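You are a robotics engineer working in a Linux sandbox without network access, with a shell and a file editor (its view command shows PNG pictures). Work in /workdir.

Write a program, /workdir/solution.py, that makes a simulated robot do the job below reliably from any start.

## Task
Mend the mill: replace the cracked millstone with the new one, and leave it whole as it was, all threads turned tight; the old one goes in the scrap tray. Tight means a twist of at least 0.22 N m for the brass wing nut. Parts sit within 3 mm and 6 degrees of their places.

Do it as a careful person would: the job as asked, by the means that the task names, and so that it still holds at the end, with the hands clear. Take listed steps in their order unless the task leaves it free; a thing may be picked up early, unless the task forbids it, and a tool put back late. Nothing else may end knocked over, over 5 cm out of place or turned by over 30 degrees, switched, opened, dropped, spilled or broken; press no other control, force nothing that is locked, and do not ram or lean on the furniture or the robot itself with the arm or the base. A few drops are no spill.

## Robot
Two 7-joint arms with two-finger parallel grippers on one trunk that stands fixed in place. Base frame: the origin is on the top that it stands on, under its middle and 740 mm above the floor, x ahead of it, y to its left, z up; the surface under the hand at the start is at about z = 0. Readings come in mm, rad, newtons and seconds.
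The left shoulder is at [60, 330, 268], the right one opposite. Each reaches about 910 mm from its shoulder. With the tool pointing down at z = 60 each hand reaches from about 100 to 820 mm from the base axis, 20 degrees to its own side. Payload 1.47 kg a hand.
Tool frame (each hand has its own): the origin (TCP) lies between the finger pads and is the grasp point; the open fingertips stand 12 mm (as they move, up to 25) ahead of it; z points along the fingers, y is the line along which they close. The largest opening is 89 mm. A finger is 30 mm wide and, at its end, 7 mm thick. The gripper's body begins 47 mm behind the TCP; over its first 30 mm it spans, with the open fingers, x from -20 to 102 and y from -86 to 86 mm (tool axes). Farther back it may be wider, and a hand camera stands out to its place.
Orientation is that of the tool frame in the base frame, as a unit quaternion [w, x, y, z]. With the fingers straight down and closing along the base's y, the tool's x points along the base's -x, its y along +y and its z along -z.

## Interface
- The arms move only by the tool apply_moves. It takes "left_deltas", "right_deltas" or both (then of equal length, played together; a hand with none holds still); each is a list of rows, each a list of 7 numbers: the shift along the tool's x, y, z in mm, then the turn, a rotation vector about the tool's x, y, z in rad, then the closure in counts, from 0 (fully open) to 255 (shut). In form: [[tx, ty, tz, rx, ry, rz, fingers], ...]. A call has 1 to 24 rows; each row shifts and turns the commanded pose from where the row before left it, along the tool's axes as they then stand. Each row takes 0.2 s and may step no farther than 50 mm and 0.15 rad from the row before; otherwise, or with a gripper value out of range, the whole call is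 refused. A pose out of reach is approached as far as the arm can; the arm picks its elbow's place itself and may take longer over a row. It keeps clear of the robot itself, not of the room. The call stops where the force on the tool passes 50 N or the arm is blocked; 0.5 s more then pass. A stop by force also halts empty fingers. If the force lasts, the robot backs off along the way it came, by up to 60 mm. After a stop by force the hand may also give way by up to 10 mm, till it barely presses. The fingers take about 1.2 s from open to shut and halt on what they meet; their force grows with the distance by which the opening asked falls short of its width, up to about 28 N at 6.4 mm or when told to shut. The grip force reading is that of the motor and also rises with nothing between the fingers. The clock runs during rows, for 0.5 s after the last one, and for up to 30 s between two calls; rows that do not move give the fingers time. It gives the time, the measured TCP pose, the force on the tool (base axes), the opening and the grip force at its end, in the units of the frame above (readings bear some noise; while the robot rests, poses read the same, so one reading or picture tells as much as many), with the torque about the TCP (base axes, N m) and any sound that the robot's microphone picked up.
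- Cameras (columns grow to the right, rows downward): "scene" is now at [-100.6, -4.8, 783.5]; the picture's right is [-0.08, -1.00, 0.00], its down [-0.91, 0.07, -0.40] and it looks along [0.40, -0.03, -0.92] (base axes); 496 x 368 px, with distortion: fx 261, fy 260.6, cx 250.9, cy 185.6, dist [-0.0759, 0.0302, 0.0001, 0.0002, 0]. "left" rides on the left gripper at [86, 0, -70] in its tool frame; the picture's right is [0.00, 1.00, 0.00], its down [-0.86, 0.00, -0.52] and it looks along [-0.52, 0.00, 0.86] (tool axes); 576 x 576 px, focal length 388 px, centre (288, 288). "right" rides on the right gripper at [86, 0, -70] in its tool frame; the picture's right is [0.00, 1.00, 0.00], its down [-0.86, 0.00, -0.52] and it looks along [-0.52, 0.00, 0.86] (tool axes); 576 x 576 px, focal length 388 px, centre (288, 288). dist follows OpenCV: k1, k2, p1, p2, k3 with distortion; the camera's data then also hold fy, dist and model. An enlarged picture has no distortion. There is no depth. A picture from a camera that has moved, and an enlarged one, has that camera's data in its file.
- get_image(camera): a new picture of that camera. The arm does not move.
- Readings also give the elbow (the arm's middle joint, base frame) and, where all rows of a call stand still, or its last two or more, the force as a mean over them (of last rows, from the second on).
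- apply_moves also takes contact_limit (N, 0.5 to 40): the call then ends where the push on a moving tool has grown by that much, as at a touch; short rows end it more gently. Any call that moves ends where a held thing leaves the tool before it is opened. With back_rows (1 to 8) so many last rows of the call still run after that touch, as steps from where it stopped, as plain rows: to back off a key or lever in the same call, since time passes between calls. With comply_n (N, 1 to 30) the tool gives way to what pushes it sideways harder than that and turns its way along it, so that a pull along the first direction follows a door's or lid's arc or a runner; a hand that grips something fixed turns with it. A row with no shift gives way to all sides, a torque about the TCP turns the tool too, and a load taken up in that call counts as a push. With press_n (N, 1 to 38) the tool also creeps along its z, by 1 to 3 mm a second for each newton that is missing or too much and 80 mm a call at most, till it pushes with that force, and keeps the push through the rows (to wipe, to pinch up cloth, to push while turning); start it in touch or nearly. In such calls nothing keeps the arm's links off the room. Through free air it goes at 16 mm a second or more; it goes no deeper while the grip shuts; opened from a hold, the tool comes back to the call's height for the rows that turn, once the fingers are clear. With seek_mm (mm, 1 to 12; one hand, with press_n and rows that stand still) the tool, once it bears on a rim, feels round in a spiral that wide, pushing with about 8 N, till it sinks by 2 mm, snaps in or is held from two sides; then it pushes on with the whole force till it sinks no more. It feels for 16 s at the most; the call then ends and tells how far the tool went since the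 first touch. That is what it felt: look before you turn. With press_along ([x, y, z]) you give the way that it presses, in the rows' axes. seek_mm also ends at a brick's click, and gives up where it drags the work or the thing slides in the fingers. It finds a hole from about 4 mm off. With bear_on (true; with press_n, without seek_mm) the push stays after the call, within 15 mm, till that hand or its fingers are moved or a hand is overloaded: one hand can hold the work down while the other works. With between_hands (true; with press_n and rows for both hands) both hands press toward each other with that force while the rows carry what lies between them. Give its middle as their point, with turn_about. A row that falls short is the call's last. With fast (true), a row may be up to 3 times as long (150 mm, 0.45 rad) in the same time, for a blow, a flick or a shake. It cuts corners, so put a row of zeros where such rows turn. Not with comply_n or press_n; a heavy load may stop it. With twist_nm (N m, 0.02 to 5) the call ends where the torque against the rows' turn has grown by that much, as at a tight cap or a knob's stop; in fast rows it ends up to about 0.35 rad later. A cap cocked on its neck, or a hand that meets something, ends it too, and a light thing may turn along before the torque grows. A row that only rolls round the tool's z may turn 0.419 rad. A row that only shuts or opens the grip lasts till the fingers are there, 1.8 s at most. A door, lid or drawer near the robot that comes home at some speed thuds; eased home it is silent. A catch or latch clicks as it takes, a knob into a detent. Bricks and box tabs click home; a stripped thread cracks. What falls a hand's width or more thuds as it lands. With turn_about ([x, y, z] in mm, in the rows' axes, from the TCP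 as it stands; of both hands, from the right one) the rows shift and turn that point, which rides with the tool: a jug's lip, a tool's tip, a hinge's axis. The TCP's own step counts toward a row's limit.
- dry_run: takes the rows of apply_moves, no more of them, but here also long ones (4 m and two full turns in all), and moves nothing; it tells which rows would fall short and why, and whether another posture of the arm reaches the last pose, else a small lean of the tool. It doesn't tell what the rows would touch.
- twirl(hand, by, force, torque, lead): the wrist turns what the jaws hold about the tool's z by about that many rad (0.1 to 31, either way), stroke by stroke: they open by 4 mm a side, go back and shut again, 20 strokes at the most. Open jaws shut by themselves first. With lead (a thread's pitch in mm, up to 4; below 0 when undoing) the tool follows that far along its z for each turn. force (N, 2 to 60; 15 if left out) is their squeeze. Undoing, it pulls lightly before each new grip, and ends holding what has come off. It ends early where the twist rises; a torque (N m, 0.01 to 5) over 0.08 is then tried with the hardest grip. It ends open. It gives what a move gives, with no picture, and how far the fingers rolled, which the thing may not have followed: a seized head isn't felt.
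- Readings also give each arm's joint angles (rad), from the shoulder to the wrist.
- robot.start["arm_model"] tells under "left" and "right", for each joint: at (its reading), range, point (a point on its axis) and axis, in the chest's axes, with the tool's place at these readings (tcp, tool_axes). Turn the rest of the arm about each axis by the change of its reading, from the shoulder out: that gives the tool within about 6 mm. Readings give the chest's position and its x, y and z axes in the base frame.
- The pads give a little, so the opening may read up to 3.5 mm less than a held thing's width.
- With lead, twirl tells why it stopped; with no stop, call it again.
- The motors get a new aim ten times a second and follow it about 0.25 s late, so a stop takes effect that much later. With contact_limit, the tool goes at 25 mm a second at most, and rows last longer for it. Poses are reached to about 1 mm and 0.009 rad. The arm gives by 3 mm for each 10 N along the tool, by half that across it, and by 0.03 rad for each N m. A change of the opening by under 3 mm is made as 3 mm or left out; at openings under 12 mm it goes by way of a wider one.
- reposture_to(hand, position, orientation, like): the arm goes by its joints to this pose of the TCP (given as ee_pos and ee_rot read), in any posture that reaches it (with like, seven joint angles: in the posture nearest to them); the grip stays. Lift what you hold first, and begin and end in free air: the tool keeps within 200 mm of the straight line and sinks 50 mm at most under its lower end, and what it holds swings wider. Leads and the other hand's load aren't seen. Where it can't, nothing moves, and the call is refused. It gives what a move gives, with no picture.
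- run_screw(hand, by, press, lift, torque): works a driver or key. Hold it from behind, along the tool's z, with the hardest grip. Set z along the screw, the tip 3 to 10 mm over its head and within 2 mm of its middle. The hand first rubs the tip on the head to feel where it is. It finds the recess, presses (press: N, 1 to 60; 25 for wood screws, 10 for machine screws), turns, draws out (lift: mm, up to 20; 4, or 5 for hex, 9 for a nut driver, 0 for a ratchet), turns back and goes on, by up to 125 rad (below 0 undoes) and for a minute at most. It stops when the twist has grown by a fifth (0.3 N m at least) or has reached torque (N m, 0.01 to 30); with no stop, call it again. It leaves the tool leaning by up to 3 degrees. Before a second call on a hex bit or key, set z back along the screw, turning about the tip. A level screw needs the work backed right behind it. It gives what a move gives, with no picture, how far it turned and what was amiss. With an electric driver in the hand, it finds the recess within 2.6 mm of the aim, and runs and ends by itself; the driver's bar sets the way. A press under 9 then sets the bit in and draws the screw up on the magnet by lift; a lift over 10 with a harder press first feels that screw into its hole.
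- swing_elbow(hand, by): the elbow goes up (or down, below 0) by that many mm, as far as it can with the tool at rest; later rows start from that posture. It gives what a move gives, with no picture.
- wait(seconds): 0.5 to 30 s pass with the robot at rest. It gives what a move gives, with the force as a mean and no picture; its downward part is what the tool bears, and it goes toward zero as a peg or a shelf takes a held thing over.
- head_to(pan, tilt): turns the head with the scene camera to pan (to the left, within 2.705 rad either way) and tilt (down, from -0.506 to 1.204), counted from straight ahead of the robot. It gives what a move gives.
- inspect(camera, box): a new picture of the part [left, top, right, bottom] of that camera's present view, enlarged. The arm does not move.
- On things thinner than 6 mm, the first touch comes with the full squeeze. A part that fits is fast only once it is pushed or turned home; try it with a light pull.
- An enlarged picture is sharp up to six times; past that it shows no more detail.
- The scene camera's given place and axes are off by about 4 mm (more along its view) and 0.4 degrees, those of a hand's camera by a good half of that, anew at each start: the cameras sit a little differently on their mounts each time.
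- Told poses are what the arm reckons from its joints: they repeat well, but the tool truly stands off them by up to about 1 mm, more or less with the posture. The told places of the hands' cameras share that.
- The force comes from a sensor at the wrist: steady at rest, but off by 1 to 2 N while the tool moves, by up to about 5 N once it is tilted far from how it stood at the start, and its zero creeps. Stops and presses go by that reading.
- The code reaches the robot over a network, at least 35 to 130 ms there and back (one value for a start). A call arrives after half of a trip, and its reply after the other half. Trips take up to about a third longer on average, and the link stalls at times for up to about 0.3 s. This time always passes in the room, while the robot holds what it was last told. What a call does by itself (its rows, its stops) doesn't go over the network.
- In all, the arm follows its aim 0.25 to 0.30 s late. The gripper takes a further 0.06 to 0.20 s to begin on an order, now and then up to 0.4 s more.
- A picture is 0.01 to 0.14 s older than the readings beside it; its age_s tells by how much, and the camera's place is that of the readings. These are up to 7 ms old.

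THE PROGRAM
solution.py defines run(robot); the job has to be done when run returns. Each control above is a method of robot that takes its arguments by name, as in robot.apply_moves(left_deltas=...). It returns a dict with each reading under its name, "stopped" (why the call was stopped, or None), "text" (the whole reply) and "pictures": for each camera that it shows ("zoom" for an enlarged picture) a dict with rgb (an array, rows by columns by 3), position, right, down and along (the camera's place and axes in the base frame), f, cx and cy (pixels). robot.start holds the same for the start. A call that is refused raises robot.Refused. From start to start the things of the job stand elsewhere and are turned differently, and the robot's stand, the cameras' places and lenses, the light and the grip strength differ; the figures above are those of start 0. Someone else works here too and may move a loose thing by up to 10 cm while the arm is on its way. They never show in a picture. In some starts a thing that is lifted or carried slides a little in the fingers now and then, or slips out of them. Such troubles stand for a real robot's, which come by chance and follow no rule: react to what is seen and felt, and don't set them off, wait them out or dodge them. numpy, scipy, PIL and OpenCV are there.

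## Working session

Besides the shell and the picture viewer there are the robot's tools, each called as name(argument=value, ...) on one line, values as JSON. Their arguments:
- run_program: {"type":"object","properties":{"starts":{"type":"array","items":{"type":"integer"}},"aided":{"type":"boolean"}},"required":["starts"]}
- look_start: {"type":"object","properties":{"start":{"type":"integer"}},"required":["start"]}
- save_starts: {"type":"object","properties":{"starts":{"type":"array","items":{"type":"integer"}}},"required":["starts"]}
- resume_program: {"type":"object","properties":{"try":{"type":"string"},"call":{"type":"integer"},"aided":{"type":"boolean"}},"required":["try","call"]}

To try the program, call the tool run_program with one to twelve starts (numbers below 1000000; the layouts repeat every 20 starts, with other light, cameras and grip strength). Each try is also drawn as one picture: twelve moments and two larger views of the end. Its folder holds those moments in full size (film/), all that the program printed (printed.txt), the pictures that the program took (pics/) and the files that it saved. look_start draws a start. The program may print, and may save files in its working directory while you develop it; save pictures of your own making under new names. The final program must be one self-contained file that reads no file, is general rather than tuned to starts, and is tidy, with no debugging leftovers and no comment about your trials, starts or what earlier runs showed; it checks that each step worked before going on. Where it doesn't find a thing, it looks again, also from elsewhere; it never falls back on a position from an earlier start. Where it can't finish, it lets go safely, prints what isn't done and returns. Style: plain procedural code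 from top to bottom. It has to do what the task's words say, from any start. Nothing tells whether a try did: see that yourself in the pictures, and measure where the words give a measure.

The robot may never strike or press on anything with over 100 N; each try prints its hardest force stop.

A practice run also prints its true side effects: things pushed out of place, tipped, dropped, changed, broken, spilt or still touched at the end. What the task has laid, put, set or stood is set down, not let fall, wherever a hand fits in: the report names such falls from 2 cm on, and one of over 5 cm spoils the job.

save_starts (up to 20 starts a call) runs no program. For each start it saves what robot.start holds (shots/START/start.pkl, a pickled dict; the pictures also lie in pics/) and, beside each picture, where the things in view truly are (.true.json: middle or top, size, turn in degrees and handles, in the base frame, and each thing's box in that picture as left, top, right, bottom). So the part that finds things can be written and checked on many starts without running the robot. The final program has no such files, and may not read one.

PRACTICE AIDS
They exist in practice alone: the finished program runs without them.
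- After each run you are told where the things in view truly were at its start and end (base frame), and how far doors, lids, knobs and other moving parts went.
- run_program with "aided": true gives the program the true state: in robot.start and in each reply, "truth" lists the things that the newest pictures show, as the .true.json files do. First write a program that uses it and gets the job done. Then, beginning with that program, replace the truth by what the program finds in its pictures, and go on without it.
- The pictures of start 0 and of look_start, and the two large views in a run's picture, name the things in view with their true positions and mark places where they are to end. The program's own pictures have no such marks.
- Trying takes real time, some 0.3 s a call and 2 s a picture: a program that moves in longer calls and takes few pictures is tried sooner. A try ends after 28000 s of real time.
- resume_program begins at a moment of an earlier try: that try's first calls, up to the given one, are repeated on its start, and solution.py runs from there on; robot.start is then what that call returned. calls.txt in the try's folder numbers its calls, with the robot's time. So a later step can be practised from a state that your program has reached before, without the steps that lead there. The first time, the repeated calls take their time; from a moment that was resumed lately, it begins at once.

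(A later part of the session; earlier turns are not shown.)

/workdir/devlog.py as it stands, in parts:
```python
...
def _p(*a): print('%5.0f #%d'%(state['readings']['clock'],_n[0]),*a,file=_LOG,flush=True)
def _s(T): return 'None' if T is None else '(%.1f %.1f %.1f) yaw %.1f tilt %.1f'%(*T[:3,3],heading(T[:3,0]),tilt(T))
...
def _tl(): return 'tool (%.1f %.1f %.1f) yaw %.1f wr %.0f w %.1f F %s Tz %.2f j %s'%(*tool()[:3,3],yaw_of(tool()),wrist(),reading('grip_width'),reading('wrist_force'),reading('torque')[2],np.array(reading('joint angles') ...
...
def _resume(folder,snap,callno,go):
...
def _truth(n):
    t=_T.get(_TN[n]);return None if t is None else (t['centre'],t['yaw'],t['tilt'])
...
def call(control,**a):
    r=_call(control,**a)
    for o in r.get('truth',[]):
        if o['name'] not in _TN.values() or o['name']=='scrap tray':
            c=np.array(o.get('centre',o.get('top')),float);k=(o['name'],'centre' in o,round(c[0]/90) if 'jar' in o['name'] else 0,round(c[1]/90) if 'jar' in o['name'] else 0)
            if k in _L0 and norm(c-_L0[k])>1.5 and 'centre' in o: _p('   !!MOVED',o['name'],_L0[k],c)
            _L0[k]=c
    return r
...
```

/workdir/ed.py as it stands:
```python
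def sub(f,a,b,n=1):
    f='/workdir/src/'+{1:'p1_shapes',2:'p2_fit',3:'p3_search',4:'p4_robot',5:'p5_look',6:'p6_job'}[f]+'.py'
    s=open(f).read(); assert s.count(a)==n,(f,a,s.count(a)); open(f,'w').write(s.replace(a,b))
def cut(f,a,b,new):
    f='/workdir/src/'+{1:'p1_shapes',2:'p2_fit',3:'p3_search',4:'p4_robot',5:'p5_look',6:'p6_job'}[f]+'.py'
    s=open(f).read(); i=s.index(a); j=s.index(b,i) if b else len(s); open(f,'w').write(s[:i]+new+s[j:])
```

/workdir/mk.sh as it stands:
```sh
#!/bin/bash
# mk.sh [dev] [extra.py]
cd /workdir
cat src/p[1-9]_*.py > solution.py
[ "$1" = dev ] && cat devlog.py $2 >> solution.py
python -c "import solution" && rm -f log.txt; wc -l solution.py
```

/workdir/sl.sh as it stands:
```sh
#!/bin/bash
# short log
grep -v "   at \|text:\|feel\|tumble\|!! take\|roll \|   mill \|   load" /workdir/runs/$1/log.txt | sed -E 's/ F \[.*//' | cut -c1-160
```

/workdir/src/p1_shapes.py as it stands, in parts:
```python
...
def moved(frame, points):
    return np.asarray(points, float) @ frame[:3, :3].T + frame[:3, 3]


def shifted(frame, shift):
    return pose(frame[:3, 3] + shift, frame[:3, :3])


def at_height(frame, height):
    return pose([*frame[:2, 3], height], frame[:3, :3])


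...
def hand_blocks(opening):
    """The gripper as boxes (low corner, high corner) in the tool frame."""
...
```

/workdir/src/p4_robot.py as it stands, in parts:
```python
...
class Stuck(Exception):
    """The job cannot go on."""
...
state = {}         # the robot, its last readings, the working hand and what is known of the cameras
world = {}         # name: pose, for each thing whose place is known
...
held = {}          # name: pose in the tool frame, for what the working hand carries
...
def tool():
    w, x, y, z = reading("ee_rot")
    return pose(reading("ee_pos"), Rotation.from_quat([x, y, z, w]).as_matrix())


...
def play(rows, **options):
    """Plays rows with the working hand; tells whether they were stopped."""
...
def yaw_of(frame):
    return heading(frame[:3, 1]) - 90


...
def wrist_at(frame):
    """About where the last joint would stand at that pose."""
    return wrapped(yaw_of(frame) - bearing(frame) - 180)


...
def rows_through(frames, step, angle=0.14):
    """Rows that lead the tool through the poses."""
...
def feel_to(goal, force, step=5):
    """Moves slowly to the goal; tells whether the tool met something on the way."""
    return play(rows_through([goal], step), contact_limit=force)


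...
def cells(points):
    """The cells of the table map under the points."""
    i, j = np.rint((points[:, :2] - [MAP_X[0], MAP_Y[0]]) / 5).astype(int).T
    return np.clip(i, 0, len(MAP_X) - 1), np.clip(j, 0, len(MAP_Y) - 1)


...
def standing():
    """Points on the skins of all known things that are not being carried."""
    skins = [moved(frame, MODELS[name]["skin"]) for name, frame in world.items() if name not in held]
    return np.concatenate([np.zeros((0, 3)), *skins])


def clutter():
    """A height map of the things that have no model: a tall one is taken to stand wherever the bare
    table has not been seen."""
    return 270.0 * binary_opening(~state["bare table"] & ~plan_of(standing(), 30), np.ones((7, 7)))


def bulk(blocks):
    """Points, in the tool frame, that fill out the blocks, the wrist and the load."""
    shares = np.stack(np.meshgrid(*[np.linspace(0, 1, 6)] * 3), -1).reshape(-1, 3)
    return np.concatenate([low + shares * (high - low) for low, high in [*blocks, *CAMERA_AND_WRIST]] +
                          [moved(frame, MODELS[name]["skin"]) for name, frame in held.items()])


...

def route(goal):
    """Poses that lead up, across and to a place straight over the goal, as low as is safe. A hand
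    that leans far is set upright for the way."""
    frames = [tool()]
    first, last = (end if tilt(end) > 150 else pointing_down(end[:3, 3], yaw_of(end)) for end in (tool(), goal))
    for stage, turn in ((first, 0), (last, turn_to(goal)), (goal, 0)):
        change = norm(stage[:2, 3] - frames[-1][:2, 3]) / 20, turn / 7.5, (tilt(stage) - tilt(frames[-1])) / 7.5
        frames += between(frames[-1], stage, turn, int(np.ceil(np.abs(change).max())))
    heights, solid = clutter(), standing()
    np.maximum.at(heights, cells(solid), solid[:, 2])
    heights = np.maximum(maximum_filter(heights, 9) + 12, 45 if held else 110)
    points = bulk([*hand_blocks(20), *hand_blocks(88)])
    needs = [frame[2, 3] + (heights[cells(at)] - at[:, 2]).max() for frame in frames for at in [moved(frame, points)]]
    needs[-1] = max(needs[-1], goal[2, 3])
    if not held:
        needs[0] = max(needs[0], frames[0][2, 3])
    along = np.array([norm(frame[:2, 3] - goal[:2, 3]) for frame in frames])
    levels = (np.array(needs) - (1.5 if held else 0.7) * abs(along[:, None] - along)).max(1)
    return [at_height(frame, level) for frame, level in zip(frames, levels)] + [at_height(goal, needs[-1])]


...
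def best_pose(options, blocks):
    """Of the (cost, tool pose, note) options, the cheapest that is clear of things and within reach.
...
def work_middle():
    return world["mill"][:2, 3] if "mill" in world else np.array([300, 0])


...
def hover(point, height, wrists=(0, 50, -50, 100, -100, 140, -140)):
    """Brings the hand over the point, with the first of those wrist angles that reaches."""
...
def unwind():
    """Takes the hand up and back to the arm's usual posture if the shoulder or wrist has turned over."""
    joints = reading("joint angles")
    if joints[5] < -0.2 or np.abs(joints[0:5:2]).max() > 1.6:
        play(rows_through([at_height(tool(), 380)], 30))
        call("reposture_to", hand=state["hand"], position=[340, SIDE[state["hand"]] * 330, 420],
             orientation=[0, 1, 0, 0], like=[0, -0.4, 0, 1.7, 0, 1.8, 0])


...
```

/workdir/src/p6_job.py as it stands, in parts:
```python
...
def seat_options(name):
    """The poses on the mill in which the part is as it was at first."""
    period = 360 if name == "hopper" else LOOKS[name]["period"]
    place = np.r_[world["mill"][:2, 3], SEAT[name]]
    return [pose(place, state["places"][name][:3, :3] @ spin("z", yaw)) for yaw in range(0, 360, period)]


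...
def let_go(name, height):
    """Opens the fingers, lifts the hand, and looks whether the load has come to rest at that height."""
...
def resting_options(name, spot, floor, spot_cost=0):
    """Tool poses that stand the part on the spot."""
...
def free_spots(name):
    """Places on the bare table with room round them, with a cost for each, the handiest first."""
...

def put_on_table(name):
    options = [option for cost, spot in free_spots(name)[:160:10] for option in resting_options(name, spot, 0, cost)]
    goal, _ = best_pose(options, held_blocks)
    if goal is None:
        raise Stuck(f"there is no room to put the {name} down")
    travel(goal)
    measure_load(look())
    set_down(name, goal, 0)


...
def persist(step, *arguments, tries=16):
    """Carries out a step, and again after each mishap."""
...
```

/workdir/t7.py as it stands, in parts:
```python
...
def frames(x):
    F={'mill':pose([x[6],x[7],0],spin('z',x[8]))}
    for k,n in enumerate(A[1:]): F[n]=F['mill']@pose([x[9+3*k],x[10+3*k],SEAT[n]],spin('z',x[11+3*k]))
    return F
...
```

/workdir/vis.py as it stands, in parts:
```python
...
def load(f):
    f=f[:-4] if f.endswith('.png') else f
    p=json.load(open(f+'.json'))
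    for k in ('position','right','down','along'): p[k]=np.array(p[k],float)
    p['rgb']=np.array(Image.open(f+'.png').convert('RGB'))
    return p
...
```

```bash
cd /workdir && grep -A400 "LETGO old stone" runs/034_start44/log.txt | cut -c1-330 | head -60; echo ......; grep -A30 "LETGO old stone" runs/034_start64/log.txt | cut -c1-330; echo; grep -A12 "the old stone slipped" runs/034_start44/log.txt | cut -c1-200 | head -5;  ./sl.sh 034_start44 | grep -A14 "RECOVER"
```

```text
  336 #184 LETGO old stone
  336 #186    best [ 118.2 -149.9   57. ] yaw -220 wrist_at 44 lean 0 tilt 180 (28, 56)
  344 #188    at [ 0.9 -0.8 -0.6] tool (119.1 -150.7 134.4) yaw -219.3 wr 26 w 55.7 F [-0.2, -0.8, 0.3] Tz 0.00 j [-0.6 -0.4  2.   2.1  0.4  0.9]
  344 #189    conv new stone 1 (119.4 -154.8 0.0) yaw 20.6 tilt 0.0 a 0.71 k 0.84 True err [-0.6 -1.8 -0. ] true yaw 141 tilt 0
  345 #190    at [-0.2 -0.1 -0.4] tool (119.2 -154.9 101.6) yaw -219.7 wr 22 w 55.7 F [-0.2, -0.3, 0.2] Tz 0.00 j [-0.7 -0.4  2.1  2.1  0.5  0.9]
  348 #191    feel [ 119.4 -154.8   57. ] 7  tool (119.4 -155.5 56.4) yaw -219.2 wr 18 w 55.7 F [0.1, -0.9, 0.1] Tz 0.00 j [-0.8 -0.5  2.2  2.1  0.6  0.8]
  348 #192    conv new stone 1 (119.6 -154.8 0.0) yaw 20.8 tilt 0.0 a 0.64 k 0.79 True err [-0.4 -1.8 -0. ] true yaw 141 tilt 0
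  349 #193    feel [ 119.6 -154.8   57. ] 7  tool (120.1 -153.9 57.7) yaw -219.3 wr 18 w 55.7 F [-0.2, -0.9, 0.3] Tz -0.01 j [-0.8 -0.5  2.2  2.1  0.6  0.8]
  350 #194    closed new stone tool (119.8 -154.1 57.7) yaw -219.3 wr 18 w 27.9 F [0.0, 0.5, 1.6] Tz 0.09 j [-0.8 -0.5  2.2  2.1  0.6  0.8]
  352 #195    at [-0.4  0.  -0.2] tool (119.4 -154.1 87.5) yaw -219.3 wr 21 w 27.9 F [-0.1, -0.7, -4.5] Tz -0.01 j [-0.7 -0.5  2.1  2.1  0.6  0.8]
  352 #195 TAKEN new stone left
  352 #201    best NONE
  352 #231    best NONE
  352 #261    best NONE
......
  253 #147 LETGO old stone
  253 #151    best [ 121.2 -156.    57. ] yaw -159 wrist_at 104 lean 0 tilt 180 (28, 56)
  262 #153    at [ 1.4 -0.1  0.4] tool (122.6 -156.1 135.4) yaw -158.7 wr 117 w 55.7 F [0.2, 0.2, 0.0] Tz 0.01 j [ 0.5  0.3  1.   2.1 -0.3  0.9]
  262 #154    conv new stone 1 (118.4 -152.6 0.0) yaw 20.2 tilt 0.0 a 0.72 k 0.84 True err [-1.6  0.4  0. ] true yaw 141 tilt 0
  263 #155    at [-0.3  0.3 -0.1] tool (118.1 -152.3 101.9) yaw -159.6 wr 121 w 55.7 F [0.1, 0.1, 0.2] Tz 0.02 j [ 0.5  0.4  0.9  2.1 -0.4  0.8]
  266 #156    feel [ 118.4 -152.6   57. ] 7  tool (118.6 -152.6 56.7) yaw -159.6 wr 125 w 55.7 F [0.0, 0.4, -0.2] Tz 0.01 j [ 0.6  0.5  0.8  2.1 -0.5  0.7]
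  266 #157    conv new stone 1 (118.1 -153.1 0.0) yaw 20.5 tilt 0.0 a 0.70 k 0.85 True err [-1.9 -0.1 -0. ] true yaw 141 tilt 0
  267 #158    feel [ 118.1 -153.1   57. ] 7  tool (118.1 -152.9 58.0) yaw -159.6 wr 125 w 55.7 F [0.1, 0.1, -0.2] Tz 0.01 j [ 0.6  0.5  0.8  2.2 -0.5  0.7]
  269 #159    closed new stone tool (118.3 -152.8 57.7) yaw -159.6 wr 125 w 28.2 F [1.0, 1.8, 1.0] Tz 0.00 j [ 0.6  0.5  0.8  2.2 -0.5  0.7]
  270 #160    at [-0.6 -0.1 -0.4] tool (117.7 -152.9 87.3) yaw -159.6 wr 122 w 28.2 F [0.1, 0.3, -4.6] Tz 0.01 j [ 0.6  0.4  0.9  2.1 -0.4  0.8]
  270 #160 TAKEN new stone left
  270 #161    best [329.3  60.2 143.7] yaw -240 wrist_at -15 lean -0 tilt 180 
  276 #162    at [ 1.2 -0.7  0.6] tool (330.5 59.5 231.5) yaw -240.7 wr -27 w 28.2 F [0.1, 0.0, -4.7] Tz 0.00 j [ 0.1 -0.4  0.6  2.3  0.2  1.1]
  276 #163    mill (329.1 60.0 0.0) yaw -0.0 tilt 0.0
  276 #163    conv new stone 1 (330.1 58.7 174.1) yaw -60.5 tilt 0.3 a 0.65 k 0.92 True err [-1.  -0.4  0.1] true yaw 60 tilt 0
  276 #163    load new stone [ 1.   0.4 57.4] 0.6 -0.1
  278 #164    at [ 0.4 -0.6  0.1] tool (330.0 60.4 227.5) yaw -240.0 wr -27 w 28.2 F [0.1, 0.2, -4.5] Tz 0.01 j [ 0.1 -0.4  0.6  2.3  0.2  1.1]
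  279 #165    at [-0.3  0.6 -0.3] tool (329.3 61.6 223.1) yaw -240.6 wr -28 w 28.2 F [0.0, 0.1, -4.8] Tz 0.01 j [ 0.1 -0.4  0.6  2.3  0.2  1.1]
  280 #166    at [-0.1 -0.2 -0.2] tool (329.5 60.8 220.7) yaw -240.5 wr -27 w 28.2 F [0.0, 0.2, -4.7] Tz 0.00 j [ 0.1 -0.4  0.6  2.4  0.2  1.1]
  281 #167    feel [329.6  61.  211.4] 4  tool (329.5 61.0 210.6) yaw -240.0 wr -27 w 28.2 F [0.3, 0.2, -4.5] Tz 0.01 j [ 0.1 -0.3  0.6  2.4  0.2  1.1]
  286 #168    feel [329.5  61.  116.5] 12  tool (329.4 61.4 116.7) yaw -240.3 wr -22 w 28.2 F [0.3, -0.5, -4.8] Tz 0.00 j [ 0.1 -0.1  0.7  2.5  0.2  0.8]
  289 #170    at [-0.3  0.1 -0.3] tool (330.0 62.2 186.4) yaw -240.3 wr -26 w 55.7 F [0.1, 0.3, -0.1] Tz 0.00 j [ 0.1 -0.3  0.6  2.4  0.2  1. ]
  289 #171    conv new stone 1 (329.2 60.8 55.8) yaw -60.5 tilt 0.3 a 0.76 k 0.89 True err [-0.7  0.7 -0.2] true yaw 60 tilt 0
  289 #171 LETGO new stone
  289 #172    best [299.2 270.1  54.5] yaw -240 wrist_at -46 lean 0 tilt 180 (42, 62)
  294 #173    at [-0.7  0.   0.5] tool (298.5 270.1 135.5) yaw -239.9 wr -56 w 61.4 F [0.0, 0.0, -0.1] Tz 0.01 j [-0.  -0.7  0.3  2.9  0.2  1. ]
  294 #174    conv crank 1 (299.4 269.8 28.0) yaw 0.1 tilt 0.0 a 0.64 k 0.71 True err [-0.6  0.5 -0. ] true yaw 0 tilt 0
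  295 #175    at [-0.  -0.1  0.3] tool (299.4 269.7 99.8) yaw -239.8 wr -56 w 61.4 F [0.0, 0.2, -0.1] Tz -0.01 j [ 0.  -0.6  0.3  3.   0.2  0.8]
  298 #176    feel [299.4 269.8  54.5] 7  tool (300.3 269.7 54.5) yaw -239.9 wr -56 w 61.4 F [0.0, 0.1, -0.2] Tz 0.00 j [ 0.  -0.4  0.3  3.   0.3  0.5]
  298 #177    conv crank 1 (299.0 269.6 28.0) yaw 0.2 tilt 0.0 a 0.66 k 0.52 True err [-1.   0.3 -0. ] true yaw 0 tilt 0
  299 #178    feel [299.  269.6  54.5] 7  tool (298.0 269.9 54.6) yaw -239.9 wr -56 w 61.4 F [0.3, 0.0, -0.2] Tz 0.01 j [ 0.  -0.4  0.3  3.   0.3  0.5]

  244 #140    !! follow Mishap the old stone slipped out of the fingers tool (298.0 277.3 108.9) yaw -240.0 wr -47 w 0.0 F [-0.1, -0.6, 0.1] Tz 0.00 j [ 0.2 -0.7  0.   3.  -0.   0.8]
  248 #142 RECOVER
  252 #144    at [ 0.5 -0.2  0.5] tool (330.6 58.0 330.5) yaw 44.8 wr -92 w 49.9 F [-0.3, -0.6, 0.1] Tz -0.01 j [ 0.7 -0.3  0.1  2.1  0.   1.4]
  256 #147    at [-0.3 -0.1  0.1] tool (305.8 349.1 170.1) yaw 84.3 wr -89 w 49.9 F [-0.5, -0.8, 0.2] Tz -0.01 j [ 0.2 -0.8 -0.3  2.8 -0.2  1.1]
  261 #150    at [-0.3 -0.5  0.1] tool (305.8 348.7 170.1) yaw -175.5 wr -4 w 49.9 F [-0.3, -0.6, 0.3] Tz -0.01 j [-0.2 -0.8  0.1  2.8  0.1  1.1]
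  248 #142 RECOVER
  265 #154 EXAMINE crank [306.1 349.2  18. ] True (302.3 258.6 28.3) yaw 0.1 tilt 0.0 err [ 0.3 -0.7  0.3] true yaw 0 tilt 0
  311 #167 EXAMINE old stone [301.9 262.1  47.4] True (302.3 258.7 4.1) yaw 1.7 tilt 0.0 err [ 0.3 -1.3  0.1] true yaw 1 tilt 0
  311 #168    best [302.3 258.7  68.1] yaw -178 wrist_at 18 lean 0 tilt 180 (28, 50)
  318 #170    conv old stone 1 (302.2 258.8 4.1) yaw 1.4 tilt 0.0 a 0.74 k 0.72 True err [ 0.2 -1.2  0.1] true yaw 1 tilt 0
  322 #173    conv old stone 1 (302.3 258.9 4.1) yaw 0.2 tilt 0.0 a 0.80 k 0.82 True err [ 0.3 -1.1  0.1] true yaw 1 tilt 0
  324 #175    closed old stone tool (302.5 259.0 68.1) yaw -179.7 wr 1 w 27.9
  326 #176 TAKEN old stone left
  326 #177    best [297.5 278.   68. ] yaw -180 wrist_at 13 lean 0 tilt 180 
  328 #179    conv old stone 1 (298.0 276.3 44.6) yaw -0.5 tilt 0.1 a 0.79 k 0.91 True err [ 1.  -1.7 -0.4] true yaw 0 tilt 0
  328 #179    conv tray 1 (304.6 266.7 0.0) yaw -0.1 tilt 0.0 a 0.52 k 0.42 True err [ 4.6 -3.3  0. ] true yaw 0 tilt 0
  336 #184    conv old stone 1 (305.1 266.8 4.0) yaw 0.0 tilt 0.0 a 0.77 k 0.70 True err [ 0.1 -1.2  0. ] true yaw 0 tilt 0
  336 #184    conv crank 1 (305.3 266.2 28.2) yaw -0.9 tilt 0.0 a 0.62 k 0.70 True err [ 0.2 -1.1  0.2] true yaw -1 tilt 0
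  336 #184 LETGO old stone
  336 #186    best [ 118.2 -149.9   57. ] yaw -220 wrist_at 44 lean 0 tilt 180 (28, 56)
```

```bash
cd /workdir && cat x_base.py; cat > x_r.py <<'EOF'
def _dr(tag,frames,n=12):
    picks = np.unique(np.r_[np.linspace(0, len(frames) - 1, n).astype(int), max(len(frames) - 2, 0)])
    rows = [[*row, 0] for row in np.array(rows_through([frames[i] for i in picks], 2000, 3)).tolist()]
    t=call("dry_run", **{state["hand"] + "_deltas": rows})["text"]
    _p('DRY',tag,[tuple(frames[i][:3,3].round().astype(int).tolist())+(round(yaw_of(frames[i])),) for i in picks],'\n      ',t[:900])
def _go():
    state['closure']['left']=255;name='new stone'
    _p(_tl())
    m=state['robot'].start.get('arm_model');_p(m['left'] if m else None)
    options = [(0, shifted(seat, [0, 0, 30]) @ inv(held[name]), seat) for seat in seat_options(name)]
    for _,f,_s_ in options[:6]: _dr('mill %.0f'%wrist_at(f),route(f))
    _dr('up',[shifted(tool(),[0,0,k]) for k in range(0,300,25)])
    _dr('fwd',[shifted(tool(),[k,0,k/4]) for k in range(0,250,20)])
    _dr('still',[tool(),tool()])
_resume('034_start44',195,195,_go)
EOF
./mk.sh dev x_r.py
```

```text
1587 solution.py
```

resume_program(try="034_start44", call=195, aided=true)

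```text
start 44: the program ran to its end; ended at 353 s after 9 calls; force stops 0; side effects: sk stone is still touched; picture: runs/035_start44/film.png
truly, at the start (base frame, mm): new millstone middle [120.0, -153.0, 24.0], turned 51.0 degrees; mill crank middle [330.0, 55.0, 109.0], turned -90.0 degrees; mill hopper middle [330.0, 60.0, 124.0], turned -90.0 degrees; brass wing nut middle [330.0, 60.0, 155.0], turned -90.0 degrees; cracked millstone middle [330.0, 60.0, 80.0], turned -90.0 degrees; scrap tray top [300.0, 270.0, 4.0], turned -90.0 degrees; scrap tray middle [300.0, 270.0, 11.0], turned -90.0 degrees; corn mill leaflet middle [629.0, -147.0, 133.0], turned -90.0 degrees
truly, at the end (base frame, mm): new millstone middle [119.0, -153.0, 54.0], turned 51.0 degrees; mill crank middle [305.0, 262.0, 57.0], turned -91.0 degrees; mill hopper middle [570.0, 241.0, 20.0], turned -90.0 degrees; brass wing nut middle [449.0, 242.0, 12.0], turned 32.0 degrees; cracked millstone middle [305.0, 268.0, 28.0], turned -90.0 degrees; scrap tray top [300.0, 270.0, 4.0], turned -90.0 degrees
real 3
```

```bash
cd /workdir && cat runs/035_start44/log.txt | cut -c1-1000; python - <<'EOF'
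import pickle
s=pickle.load(open('/workdir/shots/4/start.pkl','rb'))
print(s['arm_model']['left'])
EOF
```

```text
  352 #195 tool (119.6 -154.1 87.5) yaw -219.2 wr 21 w 27.9 F [-0.1, -0.7, -4.5] Tz -0.01 j [-0.7 -0.5  2.1  2.1  0.6  0.8]
  352 #195 {'at': [1.12469, -0.73234, -0.4564, 2.21168, -0.30002, 1.60605, -2.37888], 'range': [[-3.05433, 3.05433], [-2.02458, 2.05949], [-3.05433, 3.05433], [-0.05236, 3.15905], [-3.05433, 3.05433], [-1.65806, 3.10669], [-3.05433, 3.05433]], 'point': [[60.0, 330.0, 0.0], [60.0, 330.0, 0.0], [-24.5, 506.7, 217.9], [11.5, 485.1, 249.4], [272.6, 266.9, 336.0], [272.6, 266.9, 336.0], [327.6, 214.3, 239.0]], 'axis': [[0.0, 0.0, -1.0], [0.9022, 0.4314, 0.0], [0.2885, -0.6032, -0.7436], [0.6684, 0.6829, -0.2947], [-0.722, 0.6909, -0.0366], [0.6914, 0.7225, 0.0006], [-0.0014, 0.0004, 1.0]], 'slides': [False, False, False, False, False, False, False], 'tcp': [327.8, 214.2, 89.3], 'tool_axes': [[-1.0, 0.0006, -0.0014], [0.0006, 1.0, -0.0004], [0.0014, -0.0004, -1.0]]}
  352 #196 DRY mill -15 [(120, -154, 235, -219), (134, -140, 205, -221), (162, -112, 145, -223), (176, -97, 115, -225), (204, -69, 103, -228), (218, -55, 111, -229), (246, -26, 171, -232), (260, -12, 201, -233), (288, 16, 231, -236), (303, 30, 231, -238), (331, 59, 231, -240), (331, 59, 231, -240), (331, 59, 231, -240)] 
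       left hand would fall short: row 1 (row 1: the arm would meet the other arm; short by 45.0 mm and 0.0 rad; another posture of the arm reaches the last pose)
  352 #197 DRY mill 45 [(120, -154, 235, -219), (134, -140, 205, -217), (162, -111, 145, -211), (176, -97, 116, -209), (204, -69, 103, -204), (218, -55, 111, -201), (246, -26, 171, -196), (260, -12, 201, -193), (288, 16, 231, -188), (302, 31, 231, -186), (330, 59, 231, -180), (330, 59, 231, -180), (330, 59, 231, -180)] 
       left hand would fall short: row 1 (row 1: the arm would meet the other arm; short by 45.0 mm and 0.0 rad; another posture of the arm reaches the last pose)
  352 #198 DRY mill 105 [(120, -154, 235, -219), (134, -140, 205, -213), (162, -112, 146, -199), (176, -97, 116, -193), (204, -69, 103, -180), (218, -55, 111, -173), (246, -27, 171, -160), (260, -12, 201, -153), (288, 16, 231, -140), (302, 30, 231, -134), (330, 58, 231, -120), (330, 58, 231, -120), (330, 58, 231, -120)] 
       left hand would fall short: row 1 (row 1: the arm would meet the other arm; short by 45.0 mm and 0.0 rad; another posture of the arm reaches the last pose)
  352 #199 DRY mill 165 [(120, -154, 235, -219), (139, -135, 195, -205), (158, -116, 154, -190), (177, -96, 113, -176), (196, -77, 103, -161), (215, -58, 109, -147), (244, -29, 170, -125), (263, -10, 211, -111), (282, 10, 231, -96), (301, 29, 231, -82), (320, 48, 231, -68), (330, 58, 231, -60), (330, 58, 231, -60)] 
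       left hand would fall short: row 1 (row 1: the arm would meet the other arm; short by 45.0 mm and 0.0 rad; another posture of the arm reaches the last pose)
  352 #200 DRY mill -135 [(120, -154, 235, -219), (131, -143, 212, -227), (153, -121, 164, -241), (175, -98, 117, -256), (197, -76, 103, 89), (220, -54, 113, 74), (242, -32, 160, 59), (264, -9, 207, 44), (286, 13, 231, 29), (308, 35, 231, 14), (331, 58, 231, 0), (331, 58, 231, 0), (331, 58, 231, 0)] 
       left hand would fall short: row 1 (row 1: the arm would meet the other arm; short by 45.0 mm and 0.0 rad; another posture of the arm reaches the last pose)
  352 #201 DRY mill -75 [(120, -154, 235, -219), (134, -140, 205, -225), (162, -112, 145, -235), (176, -97, 115, -241), (204, -69, 103, -252), (218, -55, 111, -257), (246, -27, 171, -268), (260, -13, 201, 87), (289, 16, 231, 76), (303, 30, 231, 70), (331, 58, 231, 60), (331, 58, 231, 60), (331, 58, 231, 60)] 
       left hand would fall short: row 1 (row 1: the arm would meet the other arm; short by 45.0 mm and 0.0 rad; another posture of the arm reaches the last pose)
  352 #202 DRY up [(120, -154, 88, -219), (120, -154, 112, -219), (120, -154, 138, -219), (120, -154, 162, -219), (120, -154, 188, -219), (120, -154, 212, -219), (120, -154, 238, -219), (120, -154, 262, -219), (120, -154, 288, -219), (120, -154, 312, -219), (120, -154, 338, -219), (120, -154, 362, -219)] 
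       left hand would fall short: row 6, 7, 8, 9, 10, 11, 12 (row 6: the arm would meet the other arm; short by 22.0 mm and 0.0 rad; another posture of the arm reaches the last pose)
  352 #203 DRY fwd [(120, -154, 88, -219), (140, -154, 92, -219), (160, -154, 98, -219), (180, -154, 102, -219), (200, -154, 108, -219), (220, -154, 112, -219), (240, -154, 118, -219), (260, -154, 122, -219), (280, -154, 128, -219), (300, -154, 132, -219), (320, -154, 138, -219), (340, -154, 142, -219), (360, -154, 148, -219)] 
       every row is in reach
  352 #204 DRY still [(120, -154, 88, -219), (120, -154, 88, -219)] 
       every row is in reach
{'at': [0.98698, -0.5791, -0.35256, 2.07275, -0.19146, 1.61862, -2.46545], 'range': [[-3.05433, 3.05433], [-2.02458, 2.05949], [-3.05433, 3.05433], [-0.05236, 3.15905], [-3.05433, 3.05433], [-1.65806, 3.10669], [-3.05433, 3.05433]], 'point': [[60.0, 330.0, 0.0], [60.0, 330.0, 0.0], [-28.4, 463.8, 245.3], [9.5, 439.4, 272.2], [282.1, 238.2, 364.5], [282.1, 238.2, 364.5], [341.3, 190.5, 267.5]], 'axis': [[0.0, 0.0, -1.0], [0.8344, 0.5512, 0.0], [0.3016, -0.4566, -0.837], [0.6238, 0.7584, -0.189], [-0.7773, 0.6274, -0.0476], [0.6281, 0.7782, 0.0011], [-0.0005, -0.001, 1.0]], 'slides': [False, False, False, False, False, False, False], 'tcp': [341.3, 190.7, 117.7], 'tool_axes': [[-1.0, 0.0029, -0.0005], [0.0029, 1.0, 0.001], [0.0005, 0.001, -1.0]]}
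```

```bash
cd /workdir && cat > e4.py <<'EOF'
from ed import *
sub(4,'''    heights, solid = clutter(), standing()
    np.maximum.at(heights, cells(solid), solid[:, 2])
    heights = np.maximum(maximum_filter(heights, 9) + 12, 45 if held else 110)
    points = bulk([*hand_blocks(20), *hand_blocks(88)])
''','''    points = bulk([*hand_blocks(20), *hand_blocks(88)])
    heights = safe_heights(moved(tool(), points))
''')
sub(4,'''def route(goal):
''','''def safe_heights(hand):
    """A map of how low the hand and its load may pass. No clutter stands where their points are now."""
    unknown = maximum_filter(clutter(), 9) + 12
    np.minimum.at(unknown, cells(hand), hand[:, 2])
    known, solid = np.zeros_like(unknown), standing()
    np.maximum.at(known, cells(solid), solid[:, 2])
    return np.maximum(np.maximum(unknown, maximum_filter(known, 9) + 12), 45 if held else 110)


def route(goal):
''')
sub(4,'''        play(rows_through([at_height(tool(), 380)], 30))
''','''        play(rows_through([at_height(tool(), 380)], 30))
        if tool()[2, 3] < 340:
            hover(work_middle(), 380)
''')
sub(6,'''def put_on_table(name):
    options = [option for cost, spot in free_spots(name)[:160:10] for option in resting_options(name, spot, 0, cost)]
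    goal, _ = best_pose(options, held_blocks)
    if goal is None:
        raise Stuck(f"there is no room to put the {name} down")
''','''def put_down_here(name):
    """Lowers a part that the arm cannot carry away until it bears on something, and lets go."""
    if not feel_to(shifted(tool(), [0, 0, -8 - world[name][2, 3]]), 5, step=3) and world[name][2, 3] > 10:
        raise Stuck(f"the {name} cannot be put down")
    let_go(name, max(world[name][2, 3], 0))


def put_on_table(name):
    options = [option for cost, spot in free_spots(name)[:160:10] for option in resting_options(name, spot, 0, cost)]
    goal, _ = best_pose(options, held_blocks)
    if goal is None:
        return put_down_here(name)
''')
EOF
python e4.py && cat > x_r.py <<'EOF'
def _go():
    global safe_heights
    state['closure']['left']=255;name='new stone'
    options = [(0, shifted(seat, [0, 0, 30]) @ inv(held[name]), seat) for seat in seat_options(name)]
    g,_=best_pose(options,held_blocks);_p('WITH CAP',g is not None and [f[:3,3].round() for f in route(g)])
    good=safe_heights
    safe_heights=lambda hand: good(hand+[0,0,900])
    persist(bring,name,'mill',tries=5);_p('DONE',_s(world[name]),_truth(name))
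    safe_heights=good
    persist(bring,'crank','mill',tries=3)
_resume('034_start44',195,195,_go)
EOF
./mk.sh dev x_r.py
```

```text
1599 solution.py
```

resume_program(try="034_start44", call=195, aided=true)

```text
start 44: the program ran to its end; ended at 439 s after 96 calls; force stops 0; side effects: none; picture: runs/036_start44/film.png
truly, at the start (base frame, mm): new millstone middle [120.0, -153.0, 24.0], turned 51.0 degrees; mill crank middle [330.0, 55.0, 109.0], turned -90.0 degrees; mill hopper middle [330.0, 60.0, 124.0], turned -90.0 degrees; brass wing nut middle [330.0, 60.0, 155.0], turned -90.0 degrees; cracked millstone middle [330.0, 60.0, 80.0], turned -90.0 degrees; scrap tray top [300.0, 270.0, 4.0], turned -90.0 degrees; scrap tray middle [300.0, 270.0, 11.0], turned -90.0 degrees; corn mill leaflet middle [629.0, -147.0, 133.0], turned -90.0 degrees
truly, at the end (base frame, mm): new millstone middle [330.0, 60.0, 80.0], turned 30.0 degrees; mill crank middle [330.0, 54.0, 109.0], turned -90.0 degrees; mill hopper middle [570.0, 241.0, 20.0], turned -90.0 degrees; brass wing nut middle [449.0, 242.0, 12.0], turned 32.0 degrees; cracked millstone middle [304.0, 268.0, 28.0], turned -90.0 degrees; scrap tray top [300.0, 270.0, 4.0], turned -90.0 degrees; scrap tray middle [300.0, 270.0, 11.0], turned -90.0 degrees; corn mill leaflet middle [629.0, -147.0, 133.0], turned -90.0 degrees
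Trying again: the new stone is not yet as it should be.
real 143
```

```bash
cd /workdir && cut -c1-420 runs/036_start44/log.txt | head -90
```

```text
  352 #196    best [330.7  58.8 143.7] yaw -240 wrist_at -15 lean -0 tilt 180 
  352 #196 WITH CAP [array([ 120., -154.,  103.]), array([ 134., -140.,  103.]), array([ 148., -126.,  103.]), array([ 162., -112.,  103.]), array([176., -97., 103.]), array([190., -83., 103.]), array([204., -69., 103.]), array([218., -55., 111.]), array([232., -41., 141.]), array([246., -26., 171.]), array([260., -12., 201.]), array([274.,   2., 231.]), array([288.,  16., 231.]), array([303.,  30., 231.]), array([31
  352 #202    best NONE
  352 #232    best NONE
  365 #233    feel [ 119.6 -154.1   49.7] 5 hit tool (119.8 -154.4 57.5) yaw -219.2 wr 18 w 27.9 F [0.0, -1.5, -3.0] Tz -0.01 j [-0.8 -0.5  2.2  2.1  0.6  0.8]
  368 #235    at [-0.2 -0.1  0.9] tool (119.6 -154.4 128.3) yaw -219.2 wr 24 w 55.7 F [-0.1, -0.7, 0.1] Tz -0.01 j [-0.6 -0.4  2.   2.1  0.5  0.9]
  368 #236    conv new stone 1 (119.6 -154.9 0.0) yaw 22.8 tilt 0.0 a 0.71 k 0.79 True err [-0.4 -1.9  0. ] true yaw 141 tilt 0
  368 #236 LETGO new stone
  376 #247    unwound? tool (339.9 330.0 419.8) yaw -180.2 wr -9 w 79.6 F [0.1, -0.5, 0.3] Tz 0.00 j [-0.3 -0.6  0.2  2.   0.1  1.7]
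  376 #247 RECOVER
  376 #247    unwound? tool (339.9 330.0 419.8) yaw -180.2 wr -9 w 79.6 F [0.1, -0.5, 0.3] Tz 0.00 j [-0.3 -0.6  0.2  2.   0.1  1.7]
  376 #251    best [ 119.6 -154.9   57. ] yaw -157 wrist_at 106 lean 0 tilt 180 (28, 56)
  384 #253    at [ 0.2 -0.4  0.8] tool (119.8 -155.3 135.8) yaw -157.2 wr 73 w 55.7 F [0.1, -0.5, 0.0] Tz 0.00 j [-0.5 -0.7  1.7  2.   0.8  1.1]
  384 #254    conv new stone 1 (119.4 -154.6 0.0) yaw 21.1 tilt 0.0 a 0.69 k 0.80 True err [-0.6 -1.6  0. ] true yaw 141 tilt 0
  386 #255    at [ 0.3 -0.6  0.4] tool (119.7 -155.2 102.4) yaw -158.5 wr 72 w 55.7 F [-0.1, -0.4, 0.4] Tz 0.00 j [-0.5 -0.7  1.8  2.1  0.8  1. ]
  389 #256    feel [ 119.4 -154.6   57. ] 7  tool (119.7 -154.0 56.8) yaw -159.0 wr 74 w 55.7 F [-0.1, -0.6, 0.3] Tz 0.01 j [-0.7 -0.6  2.1  2.1  0.8  0.8]
  389 #257    conv new stone 1 (119.6 -154.5 0.0) yaw 19.5 tilt 0.0 a 0.69 k 0.80 True err [-0.4 -1.5 -0. ] true yaw 141 tilt 0
  390 #258    feel [ 119.6 -154.5   57. ] 7  tool (118.6 -154.7 56.9) yaw -160.4 wr 72 w 55.7 F [-0.1, -0.5, 0.4] Tz 0.00 j [-0.7 -0.6  2.1  2.1  0.8  0.8]
  392 #259    closed new stone tool (118.5 -154.6 56.9) yaw -160.4 wr 72 w 27.9 F [-0.6, 1.1, 0.5] Tz 0.02 j [-0.7 -0.6  2.1  2.1  0.8  0.8]
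  393 #260    at [1.  0.5 0.6] tool (119.5 -154.1 87.5) yaw -160.4 wr 74 w 27.9 F [0.1, -0.8, -4.5] Tz 0.00 j [-0.6 -0.6  2.   2.1  0.7  0.9]
  393 #260 TAKEN new stone left
  393 #261    best [329.2  58.5 142.9] yaw -180 wrist_at 45 lean 0 tilt 180 
  399 #262    at [ 1.1 -0.2 -1.3] tool (330.3 58.3 228.8) yaw -180.2 wr 28 w 27.9 F [-0.3, -0.3, -4.4] Tz 0.00 j [-0.1 -0.4  0.8  2.3  0.3  1.2]
  399 #263    mill (330.1 58.6 0.0) yaw -0.1 tilt 0.0
  399 #263    conv new stone 1 (330.8 57.3 171.2) yaw -0.8 tilt 0.2 a 0.66 k 0.91 True err [-0.2 -0.7 -0.8] true yaw 120 tilt 0
  399 #263    load new stone [ 0.7  1.  57.6] 0.1 0.5
  400 #264    at [-0.1 -0.3  0.1] tool (329.3 59.2 227.7) yaw -180.2 wr 28 w 27.9 F [-0.2, -0.6, -4.4] Tz 0.00 j [-0.1 -0.4  0.8  2.3  0.4  1.2]
  401 #265    at [ 0.3 -0.5 -0. ] tool (329.7 59.0 223.6) yaw -179.8 wr 29 w 27.9 F [0.0, -0.5, -4.2] Tz 0.01 j [-0.1 -0.4  0.8  2.3  0.3  1.1]
  402 #266    at [-0.4  0.2 -0.1] tool (329.0 59.7 221.0) yaw -179.8 wr 29 w 27.9 F [0.0, -0.6, -4.2] Tz 0.00 j [-0.1 -0.4  0.8  2.3  0.3  1.1]
  404 #267    feel [329.4  59.5 211.6] 4  tool (329.3 59.5 211.3) yaw -179.7 wr 28 w 27.9 F [-0.1, -0.5, -4.5] Tz 0.01 j [-0.1 -0.4  0.8  2.4  0.4  1.1]
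  408 #268    feel [329.3  59.5 116.5] 12  tool (329.1 59.5 116.1) yaw -179.7 wr 34 w 27.9 F [0.0, -0.6, -4.3] Tz 0.01 j [-0.2 -0.2  1.   2.5  0.3  0.8]
  411 #270    at [-0.4  0.4  0.2] tool (329.0 59.5 186.9) yaw -179.7 wr 29 w 55.7 F [-0.1, -0.6, -0.1] Tz 0.00 j [-0.1 -0.4  0.9  2.4  0.4  1. ]
  411 #271    conv new stone 1 (330.5 58.6 55.9) yaw -0.2 tilt 0.2 a 0.68 k 0.89 True err [ 0.6 -1.4 -0.1] true yaw 120 tilt 0
  411 #271 LETGO new stone
  411 #271 DONE (330.5 58.6 55.9) yaw -0.2 tilt 0.2 ([330.0, 60.0, 80.0], 30.0, 0)
  411 #272    best [305.3 266.2  54.7] yaw -241 wrist_at -46 lean 0 tilt 180 (42, 62)
  416 #273    at [-0.9 -0.1 -0.4] tool (304.4 266.1 134.6) yaw -240.8 wr -55 w 61.6 F [-0.2, -0.6, 0.5] Tz 0.00 j [ 0.  -0.7  0.2  2.9  0.2  0.9]
  416 #274    conv crank 1 (305.2 266.0 28.2) yaw -0.9 tilt 0.0 a 0.61 k 0.71 True err [ 0.1 -1.3  0.2] true yaw -1 tilt 0
  417 #275    at [-0.2  0.6 -0.2] tool (305.0 266.6 99.5) yaw -240.8 wr -56 w 61.6 F [-0.3, -0.4, 0.2] Tz 0.01 j [ 0.  -0.6  0.3  2.9  0.2  0.8]
  420 #276    feel [305.2 266.   54.7] 7  tool (305.6 265.5 54.9) yaw -240.8 wr -55 w 61.6 F [-0.1, -0.6, 0.1] Tz 0.01 j [ 0.  -0.4  0.3  3.   0.2  0.5]
  420 #277    conv crank 1 (305.2 266.0 28.2) yaw -0.8 tilt 0.0 a 0.67 k 0.57 True err [ 0.1 -1.3  0.2] true yaw -1 tilt 0
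  421 #278    feel [305.2 266.   54.7] 7  tool (305.2 266.5 54.2) yaw -240.8 wr -55 w 61.6 F [0.0, -0.7, 0.2] Tz 0.01 j [ 0.  -0.4  0.3  3.   0.2  0.5]
  423 #279    closed crank tool (305.3 266.0 54.1) yaw -240.8 wr -55 w 42.0 F [0.2, -0.6, 0.1] Tz 0.00 j [ 0.  -0.4  0.3  3.   0.2  0.5]
  424 #280    at [-0.4 -0.3  0.6] tool (304.9 265.7 84.7) yaw -240.8 wr -55 w 42.0 F [-0.1, -0.8, -1.8] Tz 0.00 j [ 0.  -0.5  0.3  3.   0.2  0.7]
  424 #280 TAKEN crank left
  424 #281    best [330.3  58.6 135.9] yaw -240 wrist_at -15 lean 0 tilt 180 
  429 #282    at [-1.1  0.1  0.1] tool (329.2 58.7 199.2) yaw -240.7 wr -26 w 42.0 F [-0.3, -0.3, -1.4] Tz 0.01 j [ 0.1 -0.3  0.6  2.4  0.2  1. ]
  429 #283    mill (330.1 58.5 0.0) yaw -0.1 tilt 0.0
  429 #283    conv crank 1 (329.2 58.2 173.3) yaw -0.7 tilt 0.3 a 0.71 k 0.61 True err [ 0.  -1.   0.3] true yaw -1 tilt 0
  429 #283    load crank [ 0.2  0.4 25.9] 0.4 -60.0
  431 #284    at [ 0.1  0.  -0.3] tool (330.8 59.0 137.6) yaw -240.3 wr -23 w 42.0 F [0.2, -0.8, -1.5] Tz 0.01 j [ 0.1 -0.2  0.7  2.5  0.2  0.8]
  432 #285    at [-0.3  0.2 -0.1] tool (330.4 59.2 133.8) yaw -239.7 wr -23 w 42.0 F [0.0, -0.5, -1.6] Tz 0.01 j [ 0.1 -0.2  0.7  2.5  0.2  0.8]
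  433 #286    at [-0.2 -0.1 -0.2] tool (330.5 58.9 131.2) yaw -240.3 wr -22 w 42.0 F [0.0, -0.6, -1.6] Tz 0.01 j [ 0.1 -0.2  0.7  2.5  0.2  0.8]
  435 #287    feel [330.7  59.  121.9] 4  tool (330.7 58.9 122.5) yaw -240.3 wr -22 w 42.0 F [-0.1, -0.6, -1.8] Tz 0.01 j [ 0.1 -0.2  0.7  2.5  0.2  0.8]
  436 #288    feel [330.7  58.9 116.5] 12  tool (330.7 58.6 116.5) yaw -240.1 wr -21 w 42.0 F [0.1, -0.3, -1.7] Tz 0.01 j [ 0.1 -0.1  0.7  2.5  0.1  0.7]
  439 #290    at [-0.3  0.3  0.1] tool (330.4 58.9 186.6) yaw -240.1 wr -25 w 69.5 F [-0.5, -0.5, 0.3] Tz 0.01 j [ 0.1 -0.3  0.6  2.4  0.2  1. ]
  439 #291    conv crank 1 (331.2 58.1 80.1) yaw -0.4 tilt 1.2 a 0.64 k 0.62 True err [ 0.6 -1.3  0. ] true yaw 0 tilt 0
  439 #291 LETGO crank
```

```bash
cd /workdir && for s in 14 43 46 47 53; do echo $s waits $(grep -c wait runs/033_start$s/calls.txt); done; for d in runs/032_* runs/034_start64 runs/026_*; do echo "== $d"; grep -E "roll -|conv nut" $d/log.txt | sed -E 's/ F \[[^]]*\]//; s/ j \[.*//' | tail -9 | grep -E "roll|conv nut 1" | cut -c1-150; done 2>/dev/null | head -70
```

```text
14 waits 5
43 waits 3
46 waits 3
47 waits 3
53 waits 4
== runs/032_start14
 1173 #521    conv nut 1 (329.0 9.6 150.3) yaw -1.8 tilt 0.4 a 0.60 k 0.49 True err [-1.  -0.4 -1.2] true yaw -1 tilt 0
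 1176 #524    conv nut 1 (328.8 9.3 151.6) yaw -0.8 tilt 0.6 a 0.74 k 0.72 True err [-1.1 -0.7  0.1] true yaw -1 tilt 0
 1302 #587    roll -180 True tool (329.1 9.7 171.1) yaw 49.0 wr -83 w 16.5 Tz -0.25
 1302 #588    roll -3 False tool (329.4 10.0 171.1) yaw 46.7 wr -86 w 16.0 Tz -0.09
 1304 #590    roll -3 False tool (329.4 10.0 171.1) yaw 43.9 wr -89 w 16.0 Tz 0.11
 1306 #592    roll -3 False tool (329.4 10.0 171.1) yaw 41.5 wr -91 w 16.5 Tz 0.47
 1308 #594    roll -3 False tool (329.4 10.0 171.1) yaw 38.8 wr -94 w 16.5 Tz 0.61
 1313 #598    conv nut 1 (328.2 8.9 143.9) yaw -29.4 tilt 0.3 a 0.54 k 0.39 True err [-1.9 -1.1  0.4] true yaw -29 tilt 0
== runs/032_start16
  385 #233    conv nut 1 (280.0 10.1 151.3) yaw -1.4 tilt 0.7 a 0.73 k 0.70 True err [-0.1  0.1 -0.2] true yaw -1 tilt 0
  514 #296    roll -180 True tool (280.3 10.2 170.9) yaw 48.2 wr -80 w 16.4 Tz -0.25
  514 #297    roll -3 False tool (280.2 10.1 170.9) yaw 45.8 wr -82 w 16.4 Tz 0.00
  516 #299    roll -3 False tool (280.3 10.2 170.9) yaw 42.7 wr -85 w 16.0 Tz 0.01
  518 #301    roll -3 False tool (280.3 10.2 170.9) yaw 40.2 wr -87 w 16.0 Tz 0.27
  520 #303    roll -3 False tool (280.2 10.2 170.9) yaw 37.8 wr -90 w 16.4 Tz 0.59
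  522 #305    roll -3 False tool (280.2 10.2 170.9) yaw 34.9 wr -93 w 16.4 Tz 0.58
  527 #309    conv nut 1 (279.5 9.2 143.9) yaw -33.0 tilt 0.4 a 0.61 k 0.43 True err [-0.5 -0.7  0.4] true yaw -33 tilt 0
== runs/032_start17
  380 #234    conv nut 1 (278.8 59.8 151.7) yaw 4.3 tilt 0.6 a 0.73 k 0.69 True err [-1.1 -0.2  0.2] true yaw 4 tilt 0
  507 #297    roll -180 True tool (280.6 60.1 171.1) yaw 41.8 wr -85 w 16.0 Tz -0.06
  508 #298    roll -3 False tool (280.5 60.1 171.1) yaw 40.1 wr -86 w 16.0 Tz 0.43
  510 #300    roll -3 False tool (280.5 60.1 171.1) yaw 37.3 wr -89 w 16.0 Tz 0.48
  511 #302    roll -3 False tool (280.5 60.1 171.0) yaw 34.1 wr -92 w 16.3 Tz 0.36
  513 #304    roll -3 False tool (280.5 60.1 171.0) yaw 31.1 wr -95 w 16.3 Tz 0.58
  515 #306    roll -3 False tool (280.5 60.0 171.0) yaw 28.2 wr -98 w 16.3 Tz 0.65
  520 #310    conv nut 1 (279.1 60.4 144.1) yaw -39.9 tilt 0.3 a 0.67 k 0.44 True err [-0.9  0.4  0.6] true yaw -40 tilt 0
== runs/032_start19
  370 #228    conv nut 1 (280.8 -41.4 152.7) yaw -0.8 tilt 0.8 a 0.71 k 0.43 True err [ 1.  -1.4  1.2] true yaw 0 tilt 0
  374 #231    conv nut 1 (281.0 -41.5 151.8) yaw 0.2 tilt 0.5 a 0.73 k 0.59 True err [ 1.1 -1.5  0.3] true yaw 0 tilt 0
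  501 #294    roll -180 True tool (279.9 -40.9 170.9) yaw 50.2 wr -72 w 16.4 Tz -0.24
  502 #295    roll -3 False tool (279.9 -40.9 170.9) yaw 47.9 wr -74 w 16.4 Tz -0.05
  503 #297    roll -3 False tool (279.8 -41.0 170.9) yaw 44.9 wr -77 w 16.0 Tz -0.07
  505 #299    roll -3 False tool (279.9 -40.8 170.9) yaw 42.2 wr -80 w 16.0 Tz 0.22
  507 #301    roll -3 False tool (280.0 -40.8 170.9) yaw 39.9 wr -82 w 16.4 Tz 0.63
  512 #305    conv nut 1 (280.5 -40.8 144.8) yaw -27.6 tilt 0.3 a 0.70 k 0.46 True err [ 0.5 -0.8  1.3] true yaw -28 tilt 0
== runs/032_start28
  418 #266    conv nut 1 (281.1 59.7 152.0) yaw -0.2 tilt 0.4 a 0.73 k 0.69 True err [ 1.2 -0.4  0.5] true yaw -1 tilt 0
  547 #329    roll -181 True tool (280.5 60.8 171.7) yaw 50.6 wr -73 w 16.7 Tz -0.20
  547 #330    roll -3 False tool (280.5 60.7 171.7) yaw 47.6 wr -76 w 16.3 Tz -0.03
  549 #332    roll -3 False tool (280.5 60.7 171.7) yaw 44.6 wr -79 w 16.0 Tz -0.03
  551 #334    roll -3 False tool (280.5 60.7 171.7) yaw 42.1 wr -81 w 16.0 Tz 0.06
  553 #336    roll -3 False tool (280.4 60.6 171.7) yaw 39.7 wr -83 w 16.3 Tz 0.48
  555 #338    roll -3 False tool (280.3 60.5 171.7) yaw 36.8 wr -86 w 16.3 Tz 0.65
  559 #342    conv nut 1 (280.5 59.8 144.4) yaw -30.5 tilt 0.5 a 0.65 k 0.46 True err [ 0.4 -0.2  0.9] true yaw -31 tilt 0
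== runs/032_start38
  367 #232    conv nut 1 (281.0 -38.9 152.1) yaw -0.3 tilt 0.3 a 0.60 k 0.52 True err [1.1 1.1 0.6] true yaw -1 tilt 0
  369 #235    conv nut 1 (281.2 -39.3 152.8) yaw -0.7 tilt 0.8 a 0.61 k 0.49 True err [1.4 0.6 1.3] true yaw -1 tilt 0
  373 #238    conv nut 1 (280.9 -39.0 151.9) yaw -0.0 tilt 0.7 a 0.72 k 0.66 True err [1.  1.  0.4] true yaw -1 tilt 0
  498 #301    roll -180 True tool (280.9 -38.9 171.3) yaw 54.9 wr -68 w 16.0 Tz -0.24
  499 #302    roll -3 False tool (280.8 -39.0 171.3) yaw 52.9 wr -70 w 16.0 Tz 0.19
  501 #304    roll -3 False tool (280.7 -39.1 171.3) yaw 50.3 wr -72 w 16.0 Tz 0.36
  503 #306    roll -3 False tool (280.7 -39.1 171.3) yaw 47.2 wr -75 w 16.0 Tz 0.44
  507 #310    conv nut 1 (280.9 -38.9 144.2) yaw -21.1 tilt 0.5 a 0.61 k 0.49 True err [0.8 1.1 0.7] true yaw -21 tilt 0
== runs/034_start64
  382 #235    conv nut 1 (328.8 60.4 151.9) yaw -1.9 tilt 0.8 a 0.62 k 0.52 True err [-1.1  0.3  0.4] true yaw -1 tilt 0
  386 #238    conv nut 1 (328.9 60.2 151.8) yaw -0.2 tilt 0.5 a 0.74 k 0.77 True err [-1.   0.2  0.3] true yaw -1 tilt 0
  514 #301    roll -180 True tool (329.6 59.8 170.8) yaw 55.7 wr -85 w 16.0 Tz 0.19
  515 #302    roll -3 False tool (329.6 59.8 170.8) yaw 53.2 wr -87 w 16.0 Tz 0.31
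  517 #304    roll -3 False tool (329.6 59.8 170.8) yaw 50.6 wr -90 w 16.0 Tz 0.41
  519 #306    roll -3 False tool (329.6 59.8 170.8) yaw 47.6 wr -93 w 16.0 Tz 0.40
  521 #308    roll -3 False tool (329.7 59.9 170.8) yaw 44.6 wr -96 w 16.3 Tz 0.50
  526 #312    conv nut 1 (328.8 60.2 144.2) yaw -23.6 tilt 0.5 a 0.63 k 0.44 True err [-1.3  0.2  0.7] true yaw -24 tilt 0
== runs/026_start1
  430 #257    conv nut 1 (330.1 11.5 151.5) yaw 3.4 tilt 0.3 a 0.72 k 0.72 True err [0.2 1.5 0. ] true yaw 2 tilt 0
  558 #320    roll -181 True tool (330.4 11.3 171.4) yaw 53.0 wr -79 w 16.3 Tz -0.21
  559 #321    roll -3 False tool (330.4 11.2 171.3) yaw 50.6 wr -81 w 16.3 Tz 0.03
  561 #323    roll -3 False tool (330.6 11.2 171.3) yaw 47.4 wr -85 w 16.1 Tz -0.03
  563 #325    roll -3 False tool (330.5 11.1 171.3) yaw 44.5 wr -87 w 16.1 Tz 0.21
  565 #327    roll -3 False tool (330.3 11.1 171.4) yaw 42.5 wr -89 w 16.3 Tz 0.68
```

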